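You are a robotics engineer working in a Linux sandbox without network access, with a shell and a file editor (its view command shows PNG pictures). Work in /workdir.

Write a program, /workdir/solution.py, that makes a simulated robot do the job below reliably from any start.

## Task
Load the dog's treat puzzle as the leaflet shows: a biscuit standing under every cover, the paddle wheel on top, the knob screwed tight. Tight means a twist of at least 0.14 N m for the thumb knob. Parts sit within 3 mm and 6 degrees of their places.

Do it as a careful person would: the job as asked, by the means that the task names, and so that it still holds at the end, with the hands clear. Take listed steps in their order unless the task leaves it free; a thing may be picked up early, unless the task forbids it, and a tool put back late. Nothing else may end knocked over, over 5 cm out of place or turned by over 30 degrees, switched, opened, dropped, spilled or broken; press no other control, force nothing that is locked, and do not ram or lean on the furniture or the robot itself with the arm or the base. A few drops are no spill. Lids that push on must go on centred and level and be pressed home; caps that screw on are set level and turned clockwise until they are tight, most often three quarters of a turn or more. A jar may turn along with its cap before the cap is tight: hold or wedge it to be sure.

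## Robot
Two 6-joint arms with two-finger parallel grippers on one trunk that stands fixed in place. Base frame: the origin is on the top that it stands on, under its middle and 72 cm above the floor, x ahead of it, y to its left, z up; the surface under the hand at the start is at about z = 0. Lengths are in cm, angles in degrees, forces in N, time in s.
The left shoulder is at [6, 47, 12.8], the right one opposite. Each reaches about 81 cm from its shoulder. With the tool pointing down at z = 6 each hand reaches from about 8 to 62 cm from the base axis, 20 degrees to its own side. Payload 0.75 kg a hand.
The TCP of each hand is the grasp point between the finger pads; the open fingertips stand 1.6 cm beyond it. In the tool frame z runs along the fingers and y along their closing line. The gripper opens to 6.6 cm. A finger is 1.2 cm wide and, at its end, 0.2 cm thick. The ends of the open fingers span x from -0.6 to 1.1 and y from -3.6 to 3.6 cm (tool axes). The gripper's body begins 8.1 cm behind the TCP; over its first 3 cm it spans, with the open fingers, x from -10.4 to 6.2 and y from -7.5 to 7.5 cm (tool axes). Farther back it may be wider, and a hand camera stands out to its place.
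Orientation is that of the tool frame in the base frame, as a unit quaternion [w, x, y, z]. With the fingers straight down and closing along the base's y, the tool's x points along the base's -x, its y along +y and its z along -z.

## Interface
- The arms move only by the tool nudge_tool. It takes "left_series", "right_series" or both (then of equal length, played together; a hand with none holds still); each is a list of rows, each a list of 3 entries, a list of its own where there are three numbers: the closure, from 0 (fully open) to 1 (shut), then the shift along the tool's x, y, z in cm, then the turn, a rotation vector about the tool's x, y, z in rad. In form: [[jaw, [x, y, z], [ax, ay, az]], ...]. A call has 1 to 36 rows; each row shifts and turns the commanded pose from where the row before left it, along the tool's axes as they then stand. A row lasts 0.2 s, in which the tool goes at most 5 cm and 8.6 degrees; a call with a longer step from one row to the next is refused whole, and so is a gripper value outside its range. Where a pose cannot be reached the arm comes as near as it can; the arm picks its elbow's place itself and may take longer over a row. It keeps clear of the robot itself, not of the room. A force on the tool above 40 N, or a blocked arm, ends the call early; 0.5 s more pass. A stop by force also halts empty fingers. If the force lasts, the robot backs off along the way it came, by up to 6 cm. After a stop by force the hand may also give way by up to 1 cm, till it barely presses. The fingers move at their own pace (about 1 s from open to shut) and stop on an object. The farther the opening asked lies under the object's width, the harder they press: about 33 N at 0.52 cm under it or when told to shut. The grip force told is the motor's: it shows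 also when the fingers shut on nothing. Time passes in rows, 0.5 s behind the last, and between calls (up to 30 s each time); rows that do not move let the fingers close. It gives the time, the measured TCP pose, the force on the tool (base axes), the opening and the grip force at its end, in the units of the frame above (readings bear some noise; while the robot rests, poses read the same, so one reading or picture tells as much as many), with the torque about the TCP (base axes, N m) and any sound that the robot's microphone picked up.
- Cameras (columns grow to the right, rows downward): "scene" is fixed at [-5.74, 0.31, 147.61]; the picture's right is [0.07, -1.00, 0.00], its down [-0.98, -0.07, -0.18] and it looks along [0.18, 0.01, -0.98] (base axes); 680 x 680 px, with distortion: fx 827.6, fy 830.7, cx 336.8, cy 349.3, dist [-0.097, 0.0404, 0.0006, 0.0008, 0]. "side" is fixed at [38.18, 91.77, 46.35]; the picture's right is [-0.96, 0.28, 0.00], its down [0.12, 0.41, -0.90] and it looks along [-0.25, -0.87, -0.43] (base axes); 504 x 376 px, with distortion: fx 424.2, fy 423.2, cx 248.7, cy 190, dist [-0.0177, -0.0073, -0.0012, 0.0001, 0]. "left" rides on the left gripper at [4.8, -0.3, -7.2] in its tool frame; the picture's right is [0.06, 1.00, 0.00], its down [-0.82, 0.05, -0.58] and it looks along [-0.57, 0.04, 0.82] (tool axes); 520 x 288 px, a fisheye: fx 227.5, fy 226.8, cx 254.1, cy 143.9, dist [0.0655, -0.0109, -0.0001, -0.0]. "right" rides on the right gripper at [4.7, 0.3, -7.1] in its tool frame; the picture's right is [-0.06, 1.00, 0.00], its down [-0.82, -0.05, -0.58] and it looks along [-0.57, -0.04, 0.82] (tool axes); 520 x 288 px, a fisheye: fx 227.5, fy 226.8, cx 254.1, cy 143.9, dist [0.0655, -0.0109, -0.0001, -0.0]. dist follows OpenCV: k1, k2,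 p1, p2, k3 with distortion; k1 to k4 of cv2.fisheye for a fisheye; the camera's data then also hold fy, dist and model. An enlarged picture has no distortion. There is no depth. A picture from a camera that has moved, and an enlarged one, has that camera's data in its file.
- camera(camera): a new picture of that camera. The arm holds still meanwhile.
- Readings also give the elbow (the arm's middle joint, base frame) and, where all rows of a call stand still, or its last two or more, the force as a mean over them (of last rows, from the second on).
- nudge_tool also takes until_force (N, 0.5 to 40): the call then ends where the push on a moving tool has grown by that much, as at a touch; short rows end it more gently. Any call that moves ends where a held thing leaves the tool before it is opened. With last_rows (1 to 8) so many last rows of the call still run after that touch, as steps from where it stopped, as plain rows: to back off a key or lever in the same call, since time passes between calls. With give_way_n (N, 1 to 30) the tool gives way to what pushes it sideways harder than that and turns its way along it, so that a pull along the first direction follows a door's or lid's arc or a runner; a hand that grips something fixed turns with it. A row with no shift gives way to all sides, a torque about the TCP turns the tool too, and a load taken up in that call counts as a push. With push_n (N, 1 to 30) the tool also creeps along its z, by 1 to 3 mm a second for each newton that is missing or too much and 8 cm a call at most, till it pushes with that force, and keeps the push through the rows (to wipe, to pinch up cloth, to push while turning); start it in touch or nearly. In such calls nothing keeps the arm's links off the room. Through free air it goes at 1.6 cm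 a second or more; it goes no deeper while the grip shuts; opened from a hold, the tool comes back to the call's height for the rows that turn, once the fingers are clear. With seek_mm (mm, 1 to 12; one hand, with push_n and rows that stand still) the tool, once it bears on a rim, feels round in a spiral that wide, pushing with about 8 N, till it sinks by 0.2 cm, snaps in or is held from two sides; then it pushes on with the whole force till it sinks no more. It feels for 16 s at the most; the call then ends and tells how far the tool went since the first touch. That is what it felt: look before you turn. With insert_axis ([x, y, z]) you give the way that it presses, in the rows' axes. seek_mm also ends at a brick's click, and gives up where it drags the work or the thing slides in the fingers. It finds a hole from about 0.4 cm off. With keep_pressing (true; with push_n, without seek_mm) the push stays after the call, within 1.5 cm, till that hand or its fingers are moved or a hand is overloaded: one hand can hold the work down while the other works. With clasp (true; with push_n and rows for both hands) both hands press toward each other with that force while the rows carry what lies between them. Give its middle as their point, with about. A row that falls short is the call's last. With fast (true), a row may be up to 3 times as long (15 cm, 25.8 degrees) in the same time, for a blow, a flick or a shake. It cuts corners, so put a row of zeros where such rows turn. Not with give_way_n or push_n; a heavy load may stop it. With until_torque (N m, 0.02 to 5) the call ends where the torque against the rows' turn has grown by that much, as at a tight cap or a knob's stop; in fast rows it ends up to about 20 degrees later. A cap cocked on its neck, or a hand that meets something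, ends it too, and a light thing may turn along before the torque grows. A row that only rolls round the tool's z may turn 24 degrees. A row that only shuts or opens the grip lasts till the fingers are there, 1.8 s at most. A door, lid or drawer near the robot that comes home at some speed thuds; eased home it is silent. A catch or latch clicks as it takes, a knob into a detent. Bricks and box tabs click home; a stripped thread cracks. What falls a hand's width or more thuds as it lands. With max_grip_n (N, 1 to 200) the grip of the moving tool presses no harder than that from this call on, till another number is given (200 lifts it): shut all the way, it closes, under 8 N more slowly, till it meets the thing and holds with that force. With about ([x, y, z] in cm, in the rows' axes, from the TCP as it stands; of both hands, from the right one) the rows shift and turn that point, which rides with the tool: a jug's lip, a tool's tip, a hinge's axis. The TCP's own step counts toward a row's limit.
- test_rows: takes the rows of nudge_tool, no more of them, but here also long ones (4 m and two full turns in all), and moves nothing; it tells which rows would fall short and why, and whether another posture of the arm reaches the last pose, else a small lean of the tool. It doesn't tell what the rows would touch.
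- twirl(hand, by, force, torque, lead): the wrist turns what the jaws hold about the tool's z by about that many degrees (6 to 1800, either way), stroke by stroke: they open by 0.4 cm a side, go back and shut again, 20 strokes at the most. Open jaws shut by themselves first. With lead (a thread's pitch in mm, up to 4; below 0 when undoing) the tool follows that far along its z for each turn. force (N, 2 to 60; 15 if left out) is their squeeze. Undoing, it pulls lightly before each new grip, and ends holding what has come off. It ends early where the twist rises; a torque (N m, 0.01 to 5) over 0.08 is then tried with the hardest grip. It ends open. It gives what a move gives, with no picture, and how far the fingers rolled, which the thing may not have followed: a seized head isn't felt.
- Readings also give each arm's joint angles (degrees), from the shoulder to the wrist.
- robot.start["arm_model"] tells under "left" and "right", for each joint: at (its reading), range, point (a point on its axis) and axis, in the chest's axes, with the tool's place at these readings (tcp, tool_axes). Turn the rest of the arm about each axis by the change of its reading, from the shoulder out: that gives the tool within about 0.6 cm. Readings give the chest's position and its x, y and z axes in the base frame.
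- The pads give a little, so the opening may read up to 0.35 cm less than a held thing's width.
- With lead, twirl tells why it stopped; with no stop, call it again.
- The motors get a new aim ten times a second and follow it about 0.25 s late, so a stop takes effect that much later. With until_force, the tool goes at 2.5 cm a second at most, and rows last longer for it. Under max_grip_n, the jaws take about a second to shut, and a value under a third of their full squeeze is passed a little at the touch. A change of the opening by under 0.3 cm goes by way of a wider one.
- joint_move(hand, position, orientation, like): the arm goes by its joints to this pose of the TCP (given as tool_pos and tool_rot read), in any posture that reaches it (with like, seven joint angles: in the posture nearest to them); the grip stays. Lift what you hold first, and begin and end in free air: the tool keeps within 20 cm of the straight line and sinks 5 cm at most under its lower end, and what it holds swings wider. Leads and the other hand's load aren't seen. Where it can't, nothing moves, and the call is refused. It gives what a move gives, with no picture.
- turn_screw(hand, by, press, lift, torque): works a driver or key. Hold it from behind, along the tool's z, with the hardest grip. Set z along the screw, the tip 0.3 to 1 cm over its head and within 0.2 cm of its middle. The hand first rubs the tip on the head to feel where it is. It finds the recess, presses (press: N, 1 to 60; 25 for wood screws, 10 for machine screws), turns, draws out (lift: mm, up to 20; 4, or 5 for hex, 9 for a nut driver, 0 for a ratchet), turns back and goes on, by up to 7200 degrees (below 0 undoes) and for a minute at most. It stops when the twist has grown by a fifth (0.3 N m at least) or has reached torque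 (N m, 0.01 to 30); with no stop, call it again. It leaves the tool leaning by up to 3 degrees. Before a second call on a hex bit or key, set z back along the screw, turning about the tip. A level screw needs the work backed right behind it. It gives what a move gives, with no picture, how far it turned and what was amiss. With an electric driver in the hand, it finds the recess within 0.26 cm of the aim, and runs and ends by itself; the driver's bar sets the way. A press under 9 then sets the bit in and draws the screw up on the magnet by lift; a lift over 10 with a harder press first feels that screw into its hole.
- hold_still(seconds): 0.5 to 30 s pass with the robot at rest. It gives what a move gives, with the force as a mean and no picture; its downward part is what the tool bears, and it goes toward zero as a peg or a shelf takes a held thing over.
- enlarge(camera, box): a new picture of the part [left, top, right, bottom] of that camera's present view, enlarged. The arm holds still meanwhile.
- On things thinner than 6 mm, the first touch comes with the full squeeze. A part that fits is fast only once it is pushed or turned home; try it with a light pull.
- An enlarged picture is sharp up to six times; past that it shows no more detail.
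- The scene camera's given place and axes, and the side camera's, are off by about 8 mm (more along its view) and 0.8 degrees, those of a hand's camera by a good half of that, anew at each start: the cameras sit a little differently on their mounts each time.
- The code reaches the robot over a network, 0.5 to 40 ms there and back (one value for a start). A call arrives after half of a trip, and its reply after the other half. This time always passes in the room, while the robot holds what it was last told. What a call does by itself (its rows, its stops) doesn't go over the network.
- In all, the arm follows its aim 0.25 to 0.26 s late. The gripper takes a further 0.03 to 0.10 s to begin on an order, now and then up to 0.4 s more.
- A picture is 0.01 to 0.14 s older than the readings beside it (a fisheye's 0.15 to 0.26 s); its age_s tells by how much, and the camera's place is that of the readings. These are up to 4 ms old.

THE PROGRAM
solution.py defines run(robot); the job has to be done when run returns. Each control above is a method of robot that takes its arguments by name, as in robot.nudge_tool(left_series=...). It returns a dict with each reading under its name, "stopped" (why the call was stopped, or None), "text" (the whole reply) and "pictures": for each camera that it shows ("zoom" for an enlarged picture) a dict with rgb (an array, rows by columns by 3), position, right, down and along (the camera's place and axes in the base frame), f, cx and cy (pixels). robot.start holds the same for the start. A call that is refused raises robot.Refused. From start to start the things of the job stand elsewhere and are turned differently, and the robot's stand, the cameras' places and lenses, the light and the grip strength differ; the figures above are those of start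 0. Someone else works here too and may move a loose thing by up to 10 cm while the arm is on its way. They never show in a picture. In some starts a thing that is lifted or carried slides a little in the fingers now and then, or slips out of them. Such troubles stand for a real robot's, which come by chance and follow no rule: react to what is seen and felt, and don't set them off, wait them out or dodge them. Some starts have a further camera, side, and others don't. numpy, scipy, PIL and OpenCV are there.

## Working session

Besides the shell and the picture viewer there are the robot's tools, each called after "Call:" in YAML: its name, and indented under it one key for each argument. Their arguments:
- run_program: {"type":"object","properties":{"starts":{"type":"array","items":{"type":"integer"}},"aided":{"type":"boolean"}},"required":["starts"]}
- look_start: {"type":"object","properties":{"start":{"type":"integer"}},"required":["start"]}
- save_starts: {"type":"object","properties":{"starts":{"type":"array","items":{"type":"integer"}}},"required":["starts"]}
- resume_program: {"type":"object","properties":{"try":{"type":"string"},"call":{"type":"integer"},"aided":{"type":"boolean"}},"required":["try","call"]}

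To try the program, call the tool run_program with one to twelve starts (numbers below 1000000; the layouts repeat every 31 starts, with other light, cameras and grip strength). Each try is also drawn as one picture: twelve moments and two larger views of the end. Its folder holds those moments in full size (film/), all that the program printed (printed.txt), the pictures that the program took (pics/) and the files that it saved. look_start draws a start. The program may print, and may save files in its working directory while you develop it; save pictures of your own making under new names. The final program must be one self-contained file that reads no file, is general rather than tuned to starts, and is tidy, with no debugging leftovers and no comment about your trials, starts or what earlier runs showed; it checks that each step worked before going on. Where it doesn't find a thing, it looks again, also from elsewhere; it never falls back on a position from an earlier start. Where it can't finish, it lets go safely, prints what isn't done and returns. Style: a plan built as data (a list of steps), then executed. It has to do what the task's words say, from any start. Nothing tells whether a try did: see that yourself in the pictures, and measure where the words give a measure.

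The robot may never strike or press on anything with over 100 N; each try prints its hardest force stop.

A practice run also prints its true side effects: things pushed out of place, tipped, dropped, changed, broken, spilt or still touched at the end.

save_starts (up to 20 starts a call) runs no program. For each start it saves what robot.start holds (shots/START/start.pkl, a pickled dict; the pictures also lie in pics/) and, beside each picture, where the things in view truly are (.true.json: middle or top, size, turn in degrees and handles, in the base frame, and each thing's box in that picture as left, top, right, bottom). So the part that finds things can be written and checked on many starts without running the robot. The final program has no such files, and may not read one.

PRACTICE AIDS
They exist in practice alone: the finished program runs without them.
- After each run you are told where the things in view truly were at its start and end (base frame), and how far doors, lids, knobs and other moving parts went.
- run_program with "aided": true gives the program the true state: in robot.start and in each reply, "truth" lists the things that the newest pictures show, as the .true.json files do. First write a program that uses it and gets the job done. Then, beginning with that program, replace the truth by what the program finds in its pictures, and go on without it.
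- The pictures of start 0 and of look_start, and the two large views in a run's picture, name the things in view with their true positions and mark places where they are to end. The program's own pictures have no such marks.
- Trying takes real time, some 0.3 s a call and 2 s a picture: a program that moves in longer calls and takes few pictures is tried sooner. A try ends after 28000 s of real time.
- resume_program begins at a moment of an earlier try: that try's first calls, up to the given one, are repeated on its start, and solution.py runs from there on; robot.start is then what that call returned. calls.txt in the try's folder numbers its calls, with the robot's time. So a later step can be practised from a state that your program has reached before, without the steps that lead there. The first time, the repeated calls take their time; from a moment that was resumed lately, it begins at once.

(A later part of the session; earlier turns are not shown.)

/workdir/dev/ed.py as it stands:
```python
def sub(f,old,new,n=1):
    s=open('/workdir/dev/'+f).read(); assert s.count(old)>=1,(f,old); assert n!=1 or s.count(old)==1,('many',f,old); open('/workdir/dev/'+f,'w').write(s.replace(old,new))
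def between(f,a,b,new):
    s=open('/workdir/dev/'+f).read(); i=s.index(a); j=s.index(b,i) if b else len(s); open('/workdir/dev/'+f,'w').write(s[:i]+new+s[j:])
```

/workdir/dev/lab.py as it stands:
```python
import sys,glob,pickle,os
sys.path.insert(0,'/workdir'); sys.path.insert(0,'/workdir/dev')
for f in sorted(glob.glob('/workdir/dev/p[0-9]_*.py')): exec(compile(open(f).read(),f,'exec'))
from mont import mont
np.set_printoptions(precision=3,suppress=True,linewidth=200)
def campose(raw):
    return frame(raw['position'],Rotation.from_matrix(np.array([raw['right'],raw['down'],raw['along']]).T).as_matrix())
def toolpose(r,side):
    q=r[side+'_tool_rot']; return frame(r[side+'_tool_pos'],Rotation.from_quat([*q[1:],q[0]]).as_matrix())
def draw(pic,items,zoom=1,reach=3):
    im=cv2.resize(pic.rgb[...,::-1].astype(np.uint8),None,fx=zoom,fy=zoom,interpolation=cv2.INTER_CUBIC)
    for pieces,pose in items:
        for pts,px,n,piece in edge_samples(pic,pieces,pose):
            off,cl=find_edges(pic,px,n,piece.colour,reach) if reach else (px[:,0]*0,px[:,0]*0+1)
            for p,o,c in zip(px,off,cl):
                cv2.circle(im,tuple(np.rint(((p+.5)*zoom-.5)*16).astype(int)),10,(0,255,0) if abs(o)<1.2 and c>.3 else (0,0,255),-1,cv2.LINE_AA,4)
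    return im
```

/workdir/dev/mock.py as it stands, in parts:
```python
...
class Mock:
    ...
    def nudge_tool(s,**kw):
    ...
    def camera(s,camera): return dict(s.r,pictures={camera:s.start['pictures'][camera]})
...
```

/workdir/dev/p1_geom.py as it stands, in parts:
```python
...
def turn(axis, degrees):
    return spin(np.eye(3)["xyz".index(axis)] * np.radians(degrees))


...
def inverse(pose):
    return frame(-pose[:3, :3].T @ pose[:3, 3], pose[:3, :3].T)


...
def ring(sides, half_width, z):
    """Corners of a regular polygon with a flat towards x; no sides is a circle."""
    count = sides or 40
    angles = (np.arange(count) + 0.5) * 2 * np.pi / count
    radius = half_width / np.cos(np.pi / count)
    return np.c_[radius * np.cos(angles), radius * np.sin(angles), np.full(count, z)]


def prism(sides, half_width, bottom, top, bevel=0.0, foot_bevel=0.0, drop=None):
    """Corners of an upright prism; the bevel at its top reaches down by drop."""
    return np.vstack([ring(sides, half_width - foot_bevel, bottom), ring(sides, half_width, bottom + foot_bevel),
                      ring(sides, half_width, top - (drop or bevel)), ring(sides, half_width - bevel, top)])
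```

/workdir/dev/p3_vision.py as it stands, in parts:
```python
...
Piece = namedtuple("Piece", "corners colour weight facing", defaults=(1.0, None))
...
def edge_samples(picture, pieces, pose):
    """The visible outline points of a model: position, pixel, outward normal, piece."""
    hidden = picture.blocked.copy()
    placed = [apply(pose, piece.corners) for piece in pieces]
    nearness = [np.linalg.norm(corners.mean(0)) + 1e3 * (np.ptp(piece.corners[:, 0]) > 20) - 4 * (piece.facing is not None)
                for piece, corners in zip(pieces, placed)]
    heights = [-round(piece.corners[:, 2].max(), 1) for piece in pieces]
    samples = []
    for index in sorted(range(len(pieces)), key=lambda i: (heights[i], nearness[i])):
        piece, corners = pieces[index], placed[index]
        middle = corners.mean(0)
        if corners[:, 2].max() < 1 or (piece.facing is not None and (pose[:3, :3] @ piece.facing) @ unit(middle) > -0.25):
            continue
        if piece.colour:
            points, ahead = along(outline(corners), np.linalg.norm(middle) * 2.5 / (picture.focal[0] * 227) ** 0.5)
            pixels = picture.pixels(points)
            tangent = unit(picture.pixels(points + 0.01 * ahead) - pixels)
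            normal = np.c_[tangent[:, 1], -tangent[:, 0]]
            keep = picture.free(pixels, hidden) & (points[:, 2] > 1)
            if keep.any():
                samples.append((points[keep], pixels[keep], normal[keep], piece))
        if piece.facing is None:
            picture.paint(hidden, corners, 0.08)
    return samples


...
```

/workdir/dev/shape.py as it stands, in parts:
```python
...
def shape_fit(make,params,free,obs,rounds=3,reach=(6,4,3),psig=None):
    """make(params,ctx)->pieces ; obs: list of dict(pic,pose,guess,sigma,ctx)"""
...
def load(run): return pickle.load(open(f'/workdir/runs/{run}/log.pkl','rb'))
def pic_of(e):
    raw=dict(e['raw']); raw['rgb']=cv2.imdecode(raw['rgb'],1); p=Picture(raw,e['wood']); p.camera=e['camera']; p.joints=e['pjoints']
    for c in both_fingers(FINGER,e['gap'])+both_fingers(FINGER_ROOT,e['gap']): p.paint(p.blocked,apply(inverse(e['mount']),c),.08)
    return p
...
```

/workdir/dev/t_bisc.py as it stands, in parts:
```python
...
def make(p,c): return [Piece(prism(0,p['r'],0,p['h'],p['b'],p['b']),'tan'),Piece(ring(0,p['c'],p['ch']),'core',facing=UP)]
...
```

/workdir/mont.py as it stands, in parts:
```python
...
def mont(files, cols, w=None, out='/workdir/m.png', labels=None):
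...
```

Call:
resume_program:
  try: "011_start3"
  call: 368
  aided: true

```text
start 3: the program ran to its end; ended at 627 s after 35 calls; force stops 0; side effects: none; picture: runs/013_start3/film.png
truly, at the start (base frame, cm): treat puzzle board middle [33.2, -4.3, 4.2], turned 88.0 degrees; dog biscuit middle [45.3, 37.1, 1.3], turned -69.0 degrees; round cover middle [45.7, -23.0, 1.8], turned -77.0 degrees; dog biscuit middle [16.9, 36.2, 1.3], turned 114.0 degrees; square cover middle [23.7, -35.6, 1.8], turned 2.0 degrees; dog biscuit middle [25.1, 34.4, 1.3], turned 158.0 degrees; hexagonal cover middle [41.2, -44.8, 1.8], turned -170.0 degrees; dog biscuit middle [11.4, 10.4, 1.3], turned 82.0 degrees; round cover middle [26.1, -26.3, 1.8], turned 92.0 degrees; dog biscuit middle [16.4, 11.4, 1.3], turned 133.0 degrees; square cover middle [24.5, -44.1, 1.8], turned -53.0 degrees; dog biscuit middle [32.6, 35.1, 1.3], turned -139.0 degrees; hexagonal cover middle [17.5, -22.3, 1.8], turned 50.0 degrees; spinner hub middle [39.4, -28.1, 2.0], turned 44.0 degrees; paddle wheel middle [42.5, 22.1, 0.8], turned 87.0 degrees; thumb knob middle [44.5, -34.8, 1.0], turned 148.0 degrees
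truly, at the end (base frame, cm): treat puzzle board middle [33.2, -4.3, 4.2], turned 87.0 degrees; round cover middle [32.8, -12.7, 3.8], turned 160.0 degrees; square cover middle [26.1, 0.2, 3.8], turned -2.0 degrees; hexagonal cover middle [25.8, -8.1, 3.8], turned 27.0 degrees; round cover middle [33.6, 4.0, 3.8], turned 74.0 degrees; square cover middle [40.3, -8.9, 3.8], turned -2.0 degrees; hexagonal cover middle [40.7, -0.4, 3.8], turned -33.0 degrees; spinner hub middle [33.2, -4.3, 4.0], turned 42.0 degrees; paddle wheel middle [34.3, -2.6, 6.7], turned -33.0 degrees; thumb knob middle [33.2, -4.3, 8.5], turned -90.0 degrees; biscuit plate middle [25.5, 22.3, 0.4], turned -90.0 degrees; leaflet middle [62.1, -25.2, 13.3], turned -90.0 degrees; leaflet middle [62.1, 19.8, 13.3], turned 90.0 degrees
open [33.46, -4.61, 9.68] F [4.1, 6.2, 2.1] M 0.03 gap 5.3 q6 -1.6 [] ([8.4, 10.3], 53.0) -32.0 ([33.2, -4.3], 88.0)
turned [33.46, -4.63, 9.53] F [-2.0, -3.4, 0.0] M 0.12 gap 3.59 q6 149.5 [] ([8.2, 10.1], 114.0) -32.0 ([33.2, -4.3], 88.0)
turned [33.46, -4.74, 9.5] F [-0.8, -1.6, 0.2] M 0.13 gap 3.59 q6 149.4 [] ([8.1, 10.0], 176.0) -32.0 ([33.2, -4.3], 88.0)
turned [33.46, -4.71, 9.5] F [3.2, 3.8, 0.3] M 0.11 gap 3.61 q6 149.5 [] ([7.9, 9.8], -121.0) -32.0 ([33.2, -4.3], 88.0)
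turned [33.46, -4.7, 9.35] F [1.8, 0.4, 0.0] M 0.14 gap 3.59 q6 149.7 [] ([7.8, 9.7], -59.0) -32.0 ([33.2, -4.3], 87.0)
turned [33.43, -4.65, 9.39] F [4.7, 5.5, 0.2] M 0.1 gap 3.51 q6 149.7 [] ([7.6, 9.5], 10.0) -33.0 ([33.2, -4.3], 87.0)
turned [33.46, -4.8, 9.37] F [-1.7, -2.1, -0.1] M -0.2 gap 3.54 q6 -45.5 ['stopped in row 10 (right hand): the torque grew by the amount asked; the commanded pose is now the measured one'] ([7.6, 9.5], -90.0) -33.0 ([33.2, -4.3], 87.0)
end [33.47, -4.83, 9.38] F [-3.7, -6.3, -2.2] M -0.06 gap 5.25 q6 -45.6 [] ([7.6, 9.5], -90.0) -33.0 ([33.2, -4.3], 87.0)
```

```bash
cd /workdir; cat > dev/x_knob2.py <<'E'
import numpy as np, pickle
def run(robot):
    def tr():
        tr={t["name"][-4:]:(t["foot_top_z"][0],t["yaw"]) for t in robot.camera(camera="right")["truth"] if t["name"][-4:] in("knob","heel","oard")}
        return tr
    def go(rows,**kw): return robot.nudge_tool(right_series=rows,**kw)
    def roll(jaw,deg,step=23): n=int(abs(deg)/step)+1; return [[jaw,[0,0,0],[0,0,float(np.radians(deg/n))]]]*n
    def q(r): return r["right_joint angles"][-1]
    def extra(r): return [l for l in r["text"].split("\n") if not l.startswith(("left","right_","chest","t:","right joints"))]
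    r=go(roll(.2,-60)+[[.2,[0,0,.3],[0,0,0]]]); r=go([[1,[0,0,0],[0,0,0]]],max_grip_n=25); print(tr(),r["right_finger_gap"],r["right_grip_force"])
    q0=q(r); 
    for sign,n,step in ((-1,12,4),(1,50,3)):
        s=[]; 
        for k in range(n):
            r=go(roll(1,sign*step,1.1)); s.append("%.1f:%.2f"%(q(r)-q0,r["right_moment"][2]))
            if k%8==7: s.append(str(list(tr().values())))
            if extra(r): s.append(str(extra(r)))
            if r["right_moment"][2]>1.5: break
        print(" ".join(s)); print(tr(),r["right_finger_gap"])
E
cp dev/x_knob2.py solution.py; tail -4 runs/013_start3/calls.txt
```

```text
400 626.1 s nudge_tool
401 626.1 s camera
402 627.0 s nudge_tool
403 627.0 s camera
```

Call:
resume_program:
  try: "013_start3"
  call: 402
  aided: true

```text
start 3: the program ran to its end; ended at 706 s after 74 calls; force stops 0; side effects: tp knob is still touched; picture: runs/014_start3/film.png
truly, at the start (base frame, cm): treat puzzle board middle [33.2, -4.3, 4.2], turned 88.0 degrees; dog biscuit middle [45.3, 37.1, 1.3], turned -69.0 degrees; round cover middle [45.7, -23.0, 1.8], turned -77.0 degrees; dog biscuit middle [16.9, 36.2, 1.3], turned 114.0 degrees; square cover middle [23.7, -35.6, 1.8], turned 2.0 degrees; dog biscuit middle [25.1, 34.4, 1.3], turned 158.0 degrees; hexagonal cover middle [41.2, -44.8, 1.8], turned -170.0 degrees; dog biscuit middle [11.4, 10.4, 1.3], turned 82.0 degrees; round cover middle [26.1, -26.3, 1.8], turned 92.0 degrees; dog biscuit middle [16.4, 11.4, 1.3], turned 133.0 degrees; square cover middle [24.5, -44.1, 1.8], turned -53.0 degrees; dog biscuit middle [32.6, 35.1, 1.3], turned -139.0 degrees; hexagonal cover middle [17.5, -22.3, 1.8], turned 50.0 degrees; spinner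 hub middle [39.4, -28.1, 2.0], turned 44.0 degrees; paddle wheel middle [42.5, 22.1, 0.8], turned 87.0 degrees; thumb knob middle [44.5, -34.8, 1.0], turned 148.0 degrees
truly, at the end (base frame, cm): treat puzzle board middle [33.7, -2.8, 4.2], turned 85.0 degrees; round cover middle [32.9, -11.1, 3.8], turned 158.0 degrees; square cover middle [26.8, 2.0, 3.8], turned -5.0 degrees; hexagonal cover middle [26.1, -6.4, 3.8], turned 25.0 degrees; round cover middle [34.4, 5.6, 3.8], turned 72.0 degrees; square cover middle [40.5, -7.7, 3.8], turned -5.0 degrees; hexagonal cover middle [41.2, 0.7, 3.8], turned -35.0 degrees; spinner hub middle [33.6, -2.8, 4.0], turned 40.0 degrees; paddle wheel middle [34.8, -1.1, 6.7], turned -35.0 degrees; thumb knob middle [33.7, -2.8, 8.5], turned -93.0 degrees; biscuit plate middle [25.5, 22.3, 0.4], turned -90.0 degrees; leaflet middle [62.1, -25.2, 13.3], turned -90.0 degrees; leaflet middle [62.1, 19.8, 13.3], turned 90.0 degrees
{'oard': (0.0, 87.0), 'heel': (5.9, -33.0), 'knob': (7.6, -90.0)} 3.51 23.1
-3.1:-0.37 -7.2:-0.39 -11.1:-0.37 -15.2:-0.33 -19.5:-0.25 -23.7:-0.21 -27.7:-0.17 -32.1:-0.13 [(0.0, 87.0), (5.9, -33.0), (7.6, -62.0)] -35.7:-0.12 -39.4:-0.07 -43.6:-0.11 -47.7:-0.10
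{'oard': (0.0, 87.0), 'heel': (5.9, -33.0), 'knob': (7.6, -46.0)} 3.51
-45.4:0.14 -42.5:0.13 -39.3:0.13 -36.5:0.14 -33.4:0.14 -30.3:0.10 -27.6:0.14 -24.5:0.19 [(0.0, 87.0), (5.9, -33.0), (7.6, -69.0)] -21.6:0.18 -18.6:0.24 -15.8:0.25 -12.8:0.30 -9.9:0.33 -6.9:0.36 -3.7:0.30 -1.0:0.40 [(0.0, 87.0), (5.9, -33.0), (7.6, -91.0)] 1.7:0.53 4.6:0.54 7.8:0.50 11.0:0.31 13.9:0.37 17.1:0.33 19.9:0.33 22.9:0.44 [(0.0, 87.0), (5.9, -33.0), (7.6, -91.0)] 25.8:0.45 29.2:0.40 32.6:0.14 35.2:0.31 38.4:0.35 40.7:0.56 43.7:0.52 47.0:0.38 [(0.0, 87.0), (5.9, -33.0), (7.6, -91.0)] 50.3:0.33 53.1:0.39 56.1:0.48 59.2:0.39 62.4:0.32 64.7:0.49 67.7:0.54 71.6:0.25 [(0.0, 85.0), (5.9, -35.0), (7.6, -93.0)] 74.3:0.26 77.5:0.36 80.1:0.37 83.7:0.10 86.6:0.01 ['stopped in row 3 (right hand): the held thing left the tool; the commanded pose is now the measured one'] 89.0:0.09 92.1:0.12 95.0:0.14 [(0.0, 85.0), (5.9, -35.0), (7.6, -93.0)] 98.1:0.18 101.2:0.17
{'oard': (0.0, 85.0), 'heel': (5.9, -35.0), 'knob': (7.6, -93.0)} 0.0
```

```bash
cd /workdir/dev; export OMP_NUM_THREADS=1 OPENBLAS_NUM_THREADS=1; cat > t_shape2.py <<'E'
from shape import *
def gather(runs,colour,lo=100):
    obs=[]
    for run in runs:
        L=load(run)
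        for i,f in enumerate(L):
            if f['tag']=='fit' and i>lo and f['pieces'][0][1]==colour and len(f['pictures'])==1 and f['fit'][2]>.55:
                e=L[f['pictures'][0]]; p=pic_of(e); pose=f['fit'][0].copy()
                if p.fisheye is not None and colour!='red': continue
                if e['gap']<6:
                    if L[i+1]['tag']=='inserted' and colour in('any','tan'): continue
                    g=f['guess']; sig=np.array([.4,.4,.5,.02,.02,.05])
                else:
                    g=pose.copy(); g[2,3]=0; sig=np.array([.3,.3,.07,.005,.005,.2])
                obs.append(dict(pic=p,pose=inverse(p.camera)@pose,guess=inverse(p.camera)@g,sigma=sig,tag=(run[-2:],i,e['gap']<6)))
    return obs
def show(obs,make,P):
    for o in obs: print(o['tag'],((o['pic'].camera@o['pose'])-(o['pic'].camera@o['guess']))[:3,3].round(2),end='; ')
    print(); return [cv2.resize(draw(o['pic'],[(make(P,0),o['pose'])],2,3)[150:-150,150:-150],(330,330),interpolation=cv2.INTER_AREA) for o in obs]
if __name__=='__main__':
    obs=gather(['011_start3'],'black')
    def mk(p,c): return [Piece(np.vstack([prism(12,p['b'],p['z0'],p['h'],p['bev'],p['fb'])+turn('z',60*k)@[p['a'],0,0] for k in range(6)]),'black')]
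    P=shape_fit(mk,dict(a=1.3,b=.55,z0=.3,h=1.9,bev=.15,fb=.02),['a','b','z0','bev'],obs,rounds=4,reach=(10,6,4,3))
    ims=show(obs,mk,P)[:4]
    obs=gather(['011_start3','011_start9','011_start1'],'any')
    def mh(p,c): return [Piece(prism(0,p['r'],0,p['h'],p['bev'],p['bev']),'any'),Piece(ring(0,p['rt'],p['h']),'any',facing=UP),Piece(ring(0,p['c'],p['h']),'any',facing=UP)]
    P=shape_fit(mh,dict(r=1.5,h=3.9,bev=.03,rt=1.47,c=.56),['r','bev','rt','c'],obs,reach=(5,4,3))
    ims+=show(obs,mh,P)[:4]
    mont(ims,4)
E
timeout 550 python3 t_shape2.py
```

```text
round 0 n 596 mad 0.66 a=1.300(0.024) b=0.582(0.014) z0=0.384(0.196) bev=0.352(0.178)
round 1 n 606 mad 0.68 a=1.279(0.025) b=0.592(0.016) z0=0.326(0.197) bev=0.305(0.178)
round 2 n 645 mad 0.63 a=1.290(0.025) b=0.582(0.016) z0=0.320(0.197) bev=0.304(0.177)
round 3 n 661 mad 0.61 a=1.293(0.024) b=0.581(0.015) z0=0.324(0.196) bev=0.306(0.177)
('t3', 564, False) [-0.01 -0.01  0.11]; ('t3', 573, True) [0.02 0.01 0.09]; ('t3', 582, False) [ 0.05  0.03 -0.13]; ('t3', 592, True) [-0.06 -0.12  0.35]; ('t3', 602, True) [-0.06 -0.08  0.2 ]; 
round 0 n 4262 mad 0.38 r=1.518(0.002) bev=0.015(0.002) rt=1.515(0.003) c=0.575(0.001)
round 1 n 4527 mad 0.33 r=1.517(0.003) bev=0.012(0.002) rt=1.514(0.003) c=0.575(0.001)
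round 2 n 4436 mad 0.28 r=1.517(0.003) bev=0.012(0.002) rt=1.514(0.003) c=0.575(0.001)
('t3', 505, False) [ 0.03  0.04 -0.21]; ('t3', 513, True) [-0.02 -0.08  0.03]; ('t9', 606, False) [-0.01  0.03 -0.18]; ('t9', 618, True) [ 0.18 -0.15 -0.02]; ('t9', 638, True) [ 0.14 -0.19  0.01]; ('t9', 660, True) [ 0.14 -0.16  0.01]; ('t9', 684, True) [ 0.1  -0.24  0.02]; ('t9', 701, True) [ 0.01 -0.25 -1.78]; ('t9', 761, False) [ 0.06  0.07 -0.17]; ('t9', 771, True) [0.08 0.09 0.  ]; ('t9', 817, True) [ 0.02  0.04 -0.08]; ('t9', 841, True) [ 0.01  0.04 -0.07]; ('t1', 440, False) [-0.    0.02 -0.41]; ('t1', 450, True) [ 0.05 -0.05  0.05]; ('t1', 473, True) [-0.44  0.49  0.34]; 
```

View /workdir/m.png

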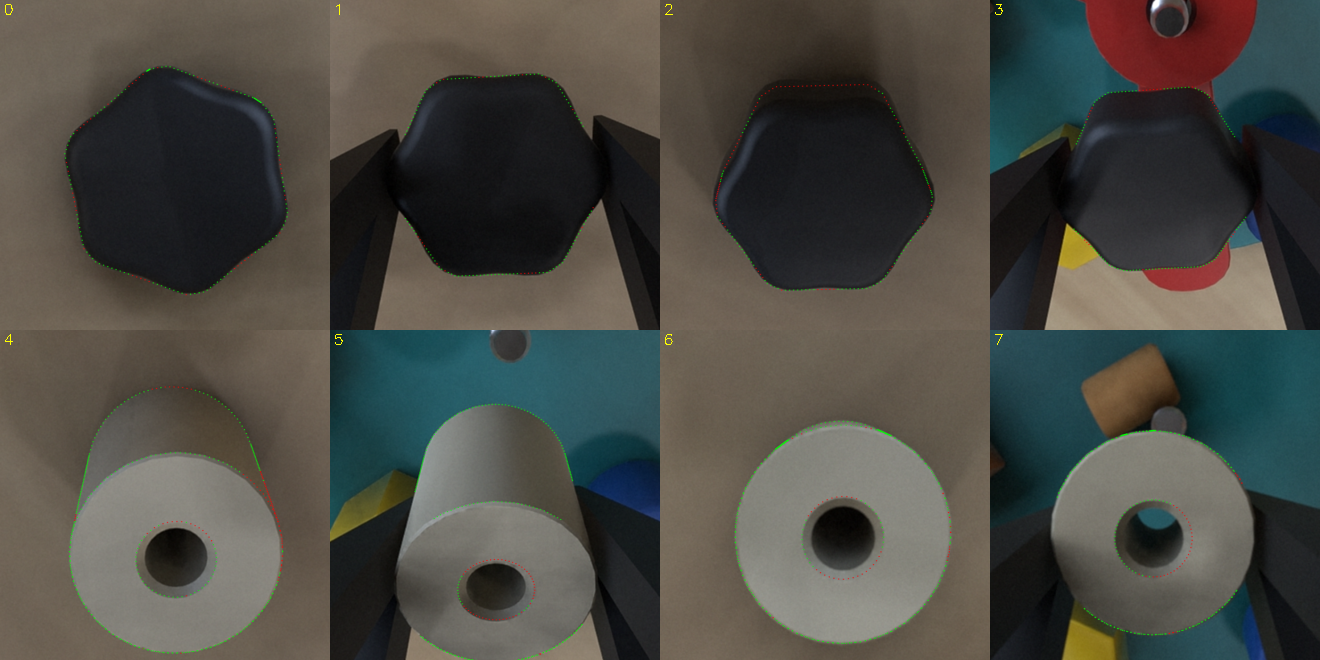

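```bash
cd /workdir/dev; export OMP_NUM_THREADS=1 OPENBLAS_NUM_THREADS=1; timeout 550 python3 - <<'E'
from t_shape2 import *
obs=[o for o in gather(['011_start3','011_start9','011_start1'],'any') if o['tag'][1] not in(701,473)]
for o in obs:
    if not o['tag'][2]: o['sigma']=np.array([.3,.3,.02,.005,.005,.2])
def mh(p,c): return [Piece(prism(0,p['r'],0,p['h'],p['bev'],p['fb']),'any'),Piece(ring(0,p['rt'],p['h']),'any',facing=UP),Piece(ring(0,p['c'],p['ch']),'dark',facing=UP)]
P=shape_fit(mh,dict(r=1.49,h=3.9,bev=.03,fb=.03,rt=1.46,c=.45,ch=3.78),['r','bev','fb','rt','c','ch'],obs,rounds=4,reach=(6,5,4,3))
ims=show(obs,mh,P)[:4]; mont(ims,4)
E
```

```text
round 0 n 3195 mad 0.32 r=1.484(0.001) bev=0.000(0.002) fb=0.145(0.008) rt=1.483(0.001) c=0.450(0.300) ch=3.780(0.300)
round 1 n 3217 mad 0.28 r=1.483(0.001) bev=0.001(0.002) fb=0.151(0.008) rt=1.482(0.001) c=0.450(0.300) ch=3.780(0.300)
round 2 n 3201 mad 0.25 r=1.484(0.001) bev=0.001(0.002) fb=0.148(0.008) rt=1.484(0.001) c=0.450(0.300) ch=3.780(0.300)
round 3 n 3179 mad 0.24 r=1.484(0.001) bev=0.002(0.002) fb=0.151(0.008) rt=1.483(0.001) c=0.450(0.300) ch=3.780(0.300)
('t3', 505, False) [-0.03 -0.05  0.01]; ('t3', 513, True) [-0.09 -0.17  0.16]; ('t9', 606, False) [0.02 0.   0.07]; ('t9', 618, True) [ 0.18 -0.09  0.12]; ('t9', 638, True) [ 0.18 -0.15  0.13]; ('t9', 660, True) [ 0.17 -0.09  0.12]; ('t9', 684, True) [ 0.15 -0.13  0.13]; ('t9', 761, False) [-0.01 -0.04  0.04]; ('t9', 771, True) [ 0.01 -0.03  0.1 ]; ('t9', 817, True) [-0.03 -0.05  0.03]; ('t9', 841, True) [-0.03 -0.05  0.03]; ('t1', 440, False) [-0.02  0.   -0.11]; ('t1', 450, True) [ 0.04 -0.03  0.21]; 
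```

View /workdir/m.png

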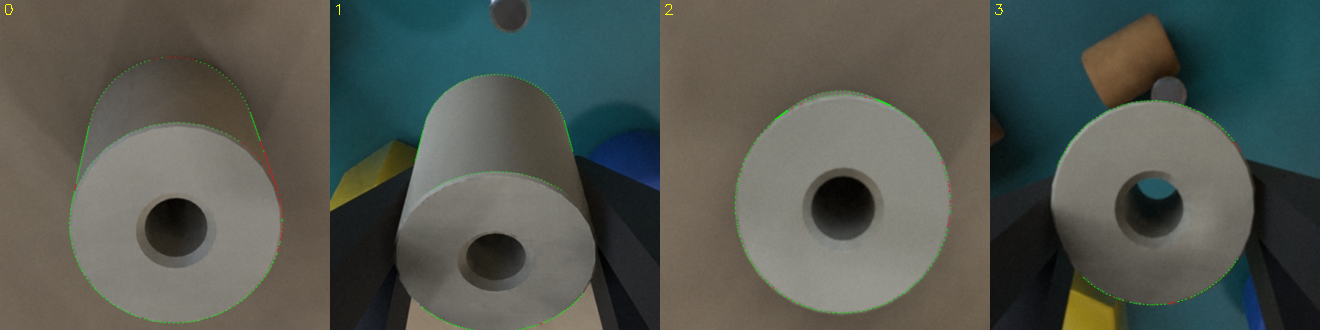

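```bash
cd /workdir/dev; export OMP_NUM_THREADS=1 OPENBLAS_NUM_THREADS=1; python3 - <<'E'
from ed import *
sub('p3_vision.py','''heights = [-round(piece.corners[:, 2].max(), 1) for piece in pieces]''','''heights = [-round(piece.corners[:, 2].max() + 0.3 * (piece.facing is not None), 1) for piece in pieces]''')
E
timeout 550 python3 - <<'E'
from t_shape2 import *
obs=[o for o in gather(['011_start3','011_start9','011_start1'],'any') if o['tag'][1] not in(701,473)]
for o in obs:
    if not o['tag'][2]: o['sigma']=np.array([.3,.3,.03,.005,.005,.2])
def mh(p,c): return [Piece(prism(0,p['r'],0,p['h'],p['bev'],p['fb']),'any'),Piece(ring(0,p['rt'],p['rh']),'any',facing=UP),Piece(ring(0,p['c'],p['ch']),'dark',facing=UP)]
P=shape_fit(mh,dict(r=1.497,h=3.9,bev=.08,fb=.08,rt=1.49,rh=3.85,c=.45,ch=3.78),['bev','fb','rt','rh','c','ch'],obs,rounds=4,reach=(6,5,4,3))
ims=show(obs,mh,P)[:4]; mont(ims,4)
E
```

```text
round 0 n 3624 mad 0.27 bev=0.062(0.012) fb=0.043(0.014) rt=1.497(0.001) rh=3.840(0.012) c=0.443(0.001) ch=3.767(0.012)
round 1 n 3867 mad 0.23 bev=0.050(0.012) fb=0.067(0.014) rt=1.496(0.001) rh=3.854(0.012) c=0.442(0.000) ch=3.779(0.012)
round 2 n 3843 mad 0.21 bev=0.045(0.012) fb=0.072(0.014) rt=1.496(0.001) rh=3.858(0.012) c=0.442(0.000) ch=3.783(0.012)
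round 3 n 3922 mad 0.20 bev=0.046(0.012) fb=0.072(0.014) rt=1.496(0.001) rh=3.857(0.012) c=0.442(0.000) ch=3.782(0.012)
('t3', 505, False) [-0.01 -0.02 -0.03]; ('t3', 513, True) [-0.07 -0.14  0.15]; ('t9', 606, False) [0.01 0.01 0.02]; ('t9', 618, True) [ 0.16 -0.17  0.12]; ('t9', 638, True) [ 0.16 -0.17  0.13]; ('t9', 660, True) [ 0.15 -0.15  0.13]; ('t9', 684, True) [ 0.11 -0.19  0.13]; ('t9', 761, False) [ 0.01 -0.01  0.07]; ('t9', 771, True) [0.04 0.01 0.13]; ('t9', 817, True) [-0.01 -0.02  0.03]; ('t9', 841, True) [-0.02 -0.02  0.03]; ('t1', 440, False) [-0.02 -0.01 -0.07]; ('t1', 450, True) [ 0.03 -0.03  0.18]; 
```

View /workdir/m.png

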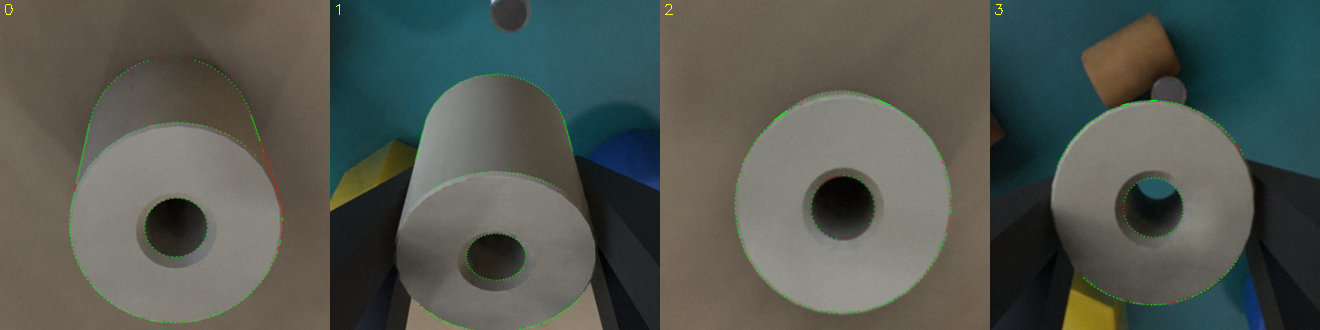

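```bash
cd /workdir; ls dev; wc -l dev/p*.py; cat dev/build.sh; cat dev/p0_dev.py dev/p1_geom.py dev/p2_kin.py
```

```text
base0.py
build.sh
cal0.pkl
cal3.pkl
cal4.pkl
cal6.pkl
cam0.py
ed.py
kin0.py
lab.py
mock.py
p0_dev.py
p1_geom.py
p2_kin.py
p3_vision.py
p4_parts.py
p5_arm.py
p6_find.py
p7_plan.py
p8_job.py
room.py
shape.py
t_bisc.py
t_board.py
t_cal.py
t_cal2.py
t_design.py
t_det.py
t_finger.py
t_kin.py
t_kin2.py
t_plan.py
t_reach.py
t_reach2.py
t_reach3.py
t_refit.py
t_shape.py
t_shape2.py
t_sur.py
tl.py
x_knob.py
x_knob2.py
x_reach.py
   17 dev/p0_dev.py
   94 dev/p1_geom.py
   49 dev/p2_kin.py
  220 dev/p3_vision.py
   74 dev/p4_parts.py
  164 dev/p5_arm.py
  175 dev/p6_find.py
  119 dev/p7_plan.py
  341 dev/p8_job.py
 1253 total
#!/bin/bash
cd /workdir
if [ "$1" = final ]; then cat dev/p[1-9]_*.py | grep -v '#DEV' > solution.py; else cat dev/p[0-9]_*.py > solution.py; fi
python3 -m py_compile solution.py
import pickle, signal, time  #DEV
RECORD = []  #DEV
def LOG(arm, tag, **data):  #DEV
    if tag == "fit":  #DEV
        if not getattr(LOG, "fits", False): return  #DEV
        data["pictures"] = [getattr(p, "index", None) for p in data["pictures"]]  #DEV
    if tag == "look":  #DEV
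        p = data["picture"]; p.index = len(RECORD); raw = dict(data.pop("raw")); raw["rgb"] = cv2.imencode(".png", raw["rgb"])[1]  #DEV
        data = dict(raw=raw, truth=data["truth"], camera=p.camera, pjoints=p.joints, wood=p.wood, mount=arm.mount, errors=arm.errors)  #DEV
    if "pieces" in data: data["pieces"] = [tuple(q) for q in data["pieces"]]  #DEV
    if "fit" in data: data["fit"] = tuple(data["fit"])  #DEV
    if arm is not None: data.update(side=arm.side, joints=arm.joints, tool=arm.tool(), gap=arm.gap, reply={k: v for k, v in arm.reply.items() if k != "pictures"})  #DEV
    RECORD.append(dict(tag=tag, **data))  #DEV
def SAVE():  #DEV
    pickle.dump(RECORD, open("log.pkl", "wb"))  #DEV
def ALARM(*_):  #DEV
    raise KeyboardInterrupt("alarm")  #DEV
from collections import namedtuple
from dataclasses import dataclass

import cv2
import numpy as np
from scipy.ndimage import gaussian_filter1d, map_coordinates
from scipy.optimize import least_squares, linear_sum_assignment
from scipy.spatial.transform import Rotation

# ---------------------------------------------------------------- geometry

UP = np.array([0.0, 0.0, 1.0])
DOWN = np.diag([-1.0, 1.0, -1.0])


def spin(rotvec):
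    return cv2.Rodrigues(np.asarray(rotvec, float))[0]


def turn(axis, degrees):
    return spin(np.eye(3)["xyz".index(axis)] * np.radians(degrees))


def rotvec(matrix):
    return Rotation.from_matrix(matrix).as_rotvec()


def frame(position=(0, 0, 0), axes=None):
    pose = np.eye(4)
    pose[:3, 3] = position
    if axes is not None:
        pose[:3, :3] = axes
    return pose


def inverse(pose):
    return frame(-pose[:3, :3].T @ pose[:3, 3], pose[:3, :3].T)


def apply(pose, points):
    return np.asarray(points, float) @ pose[:3, :3].T + pose[:3, 3]


def shifted(pose, offset):
    return frame(pose[:3, 3] + offset, pose[:3, :3])


def twisted(pose, twist):
    """The pose moved by a shift and a turn, both in its own axes."""
    return pose @ frame(twist[:3], spin(twist[3:]))


def twist_to(pose, other):
    step = inverse(pose) @ other
    return np.r_[step[:3, 3], rotvec(step[:3, :3])]


def yaw_of(pose):
    return np.degrees(np.arctan2(pose[1, 0], pose[0, 0]))


def tilt_of(pose):
    return np.degrees(np.arccos(np.clip(pose[2, 2], -1, 1)))


def wrap(degrees, period=360.0):
    return (degrees + period / 2) % period - period / 2


def unit(vectors):
    return vectors / (np.linalg.norm(vectors, axis=-1, keepdims=True) + 1e-12)


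def belief(shift, degrees, axes=np.eye(3)):
    """The information matrix of a pose that is known to so many cm and degrees.

    These count along outer axes, in which the pose's own are given."""
    sigma = np.r_[np.ones(3) * shift, np.radians(np.ones(3) * degrees)]
    root = np.kron(np.eye(2), axes) / sigma[:, None]
    return root.T @ root


def ring(sides, half_width, z):
    """Corners of a regular polygon with a flat towards x; no sides is a circle."""
    count = sides or 40
    angles = (np.arange(count) + 0.5) * 2 * np.pi / count
    radius = half_width / np.cos(np.pi / count)
    return np.c_[radius * np.cos(angles), radius * np.sin(angles), np.full(count, z)]


def prism(sides, half_width, bottom, top, bevel=0.0, foot_bevel=0.0, drop=None):
    """Corners of an upright prism; the bevel at its top reaches down by drop."""
    return np.vstack([ring(sides, half_width - foot_bevel, bottom), ring(sides, half_width, bottom + foot_bevel),
                      ring(sides, half_width, top - (drop or bevel)), ring(sides, half_width - bevel, top)])

# ---------------------------------------------------------------- kinematics

UPPER_ARM, FOREARM, HAND, CROOK = 30.594, 30.0, 20.0, 11.31
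FLANGE = np.array([[0.0, 0, 1], [0, 1, 0], [-1, 0, 0]])
JOINT_RANGE = np.array([[-170, -100, 19, -150, 12, -171], [170, 68, 170, 150, 124, 171]])


def turns(axis, degrees):
    """Rotations about a base axis, for any number of angles."""
    angles = np.radians(degrees)
    i, j = {"x": (1, 2), "y": (2, 0), "z": (0, 1)}[axis]
    result = np.tile(np.eye(3), np.shape(angles) + (1, 1))
    result[..., i, i] = result[..., j, j] = np.cos(angles)
    result[..., j, i] = np.sin(angles)
    result[..., i, j] = -np.sin(angles)
    return result


def frames(positions, axes):
    poses = np.zeros(np.broadcast_shapes(np.shape(positions)[:-1], np.shape(axes)[:-2]) + (4, 4))
    poses[..., :3, :3], poses[..., :3, 3], poses[..., 3, 3] = axes, positions, 1
    return poses


def chain(joints):
    """The tool's pose, seen from the shoulder, at these joint angles."""
    q = np.moveaxis(np.asarray(joints, float), -1, 0)
    waist = turns("z", q[0])
    upper = waist @ turns("y", q[1] + CROOK - 90)
    fore = waist @ turns("y", q[1] + q[2] - 90)
    axes = fore @ turns("x", q[3]) @ turns("y", q[4]) @ turns("x", q[5]) @ FLANGE
    return frames(UPPER_ARM * upper[..., 0] + FOREARM * fore[..., 0] + HAND * axes[..., 2], axes)


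def unchain(poses, reach=UPPER_ARM + FOREARM - 1e-6):
    """The joint angles for tool poses seen from the shoulder, with the wrist drawn in to reach."""
    x, y, z = np.moveaxis(poses[..., :3, 3] - HAND * poses[..., :3, 2], -1, 0)
    span = np.clip(np.sqrt(x * x + y * y + z * z), 5, reach)
    rise = np.arccos((UPPER_ARM ** 2 + span ** 2 - FOREARM ** 2) / (2 * UPPER_ARM * span))
    bend = np.arccos((UPPER_ARM ** 2 + FOREARM ** 2 - span ** 2) / (2 * UPPER_ARM * FOREARM))
    waist = np.degrees(np.arctan2(y, x))
    shoulder = 90 - CROOK - np.degrees(np.arctan2(z, np.hypot(x, y)) + rise)
    elbow = 180 + CROOK - np.degrees(bend)
    fore = turns("z", waist) @ turns("y", shoulder + elbow - 90)
    m = np.swapaxes(fore, -1, -2) @ poses[..., :3, :3] @ FLANGE.T
    wrist = np.degrees([np.arctan2(m[..., 1, 0], -m[..., 2, 0]), np.arccos(np.clip(m[..., 0, 0], -1, 1)),
                        np.arctan2(m[..., 0, 1], m[..., 0, 2])])
    return np.stack([waist, shoulder, elbow, *wrist], -1)
```

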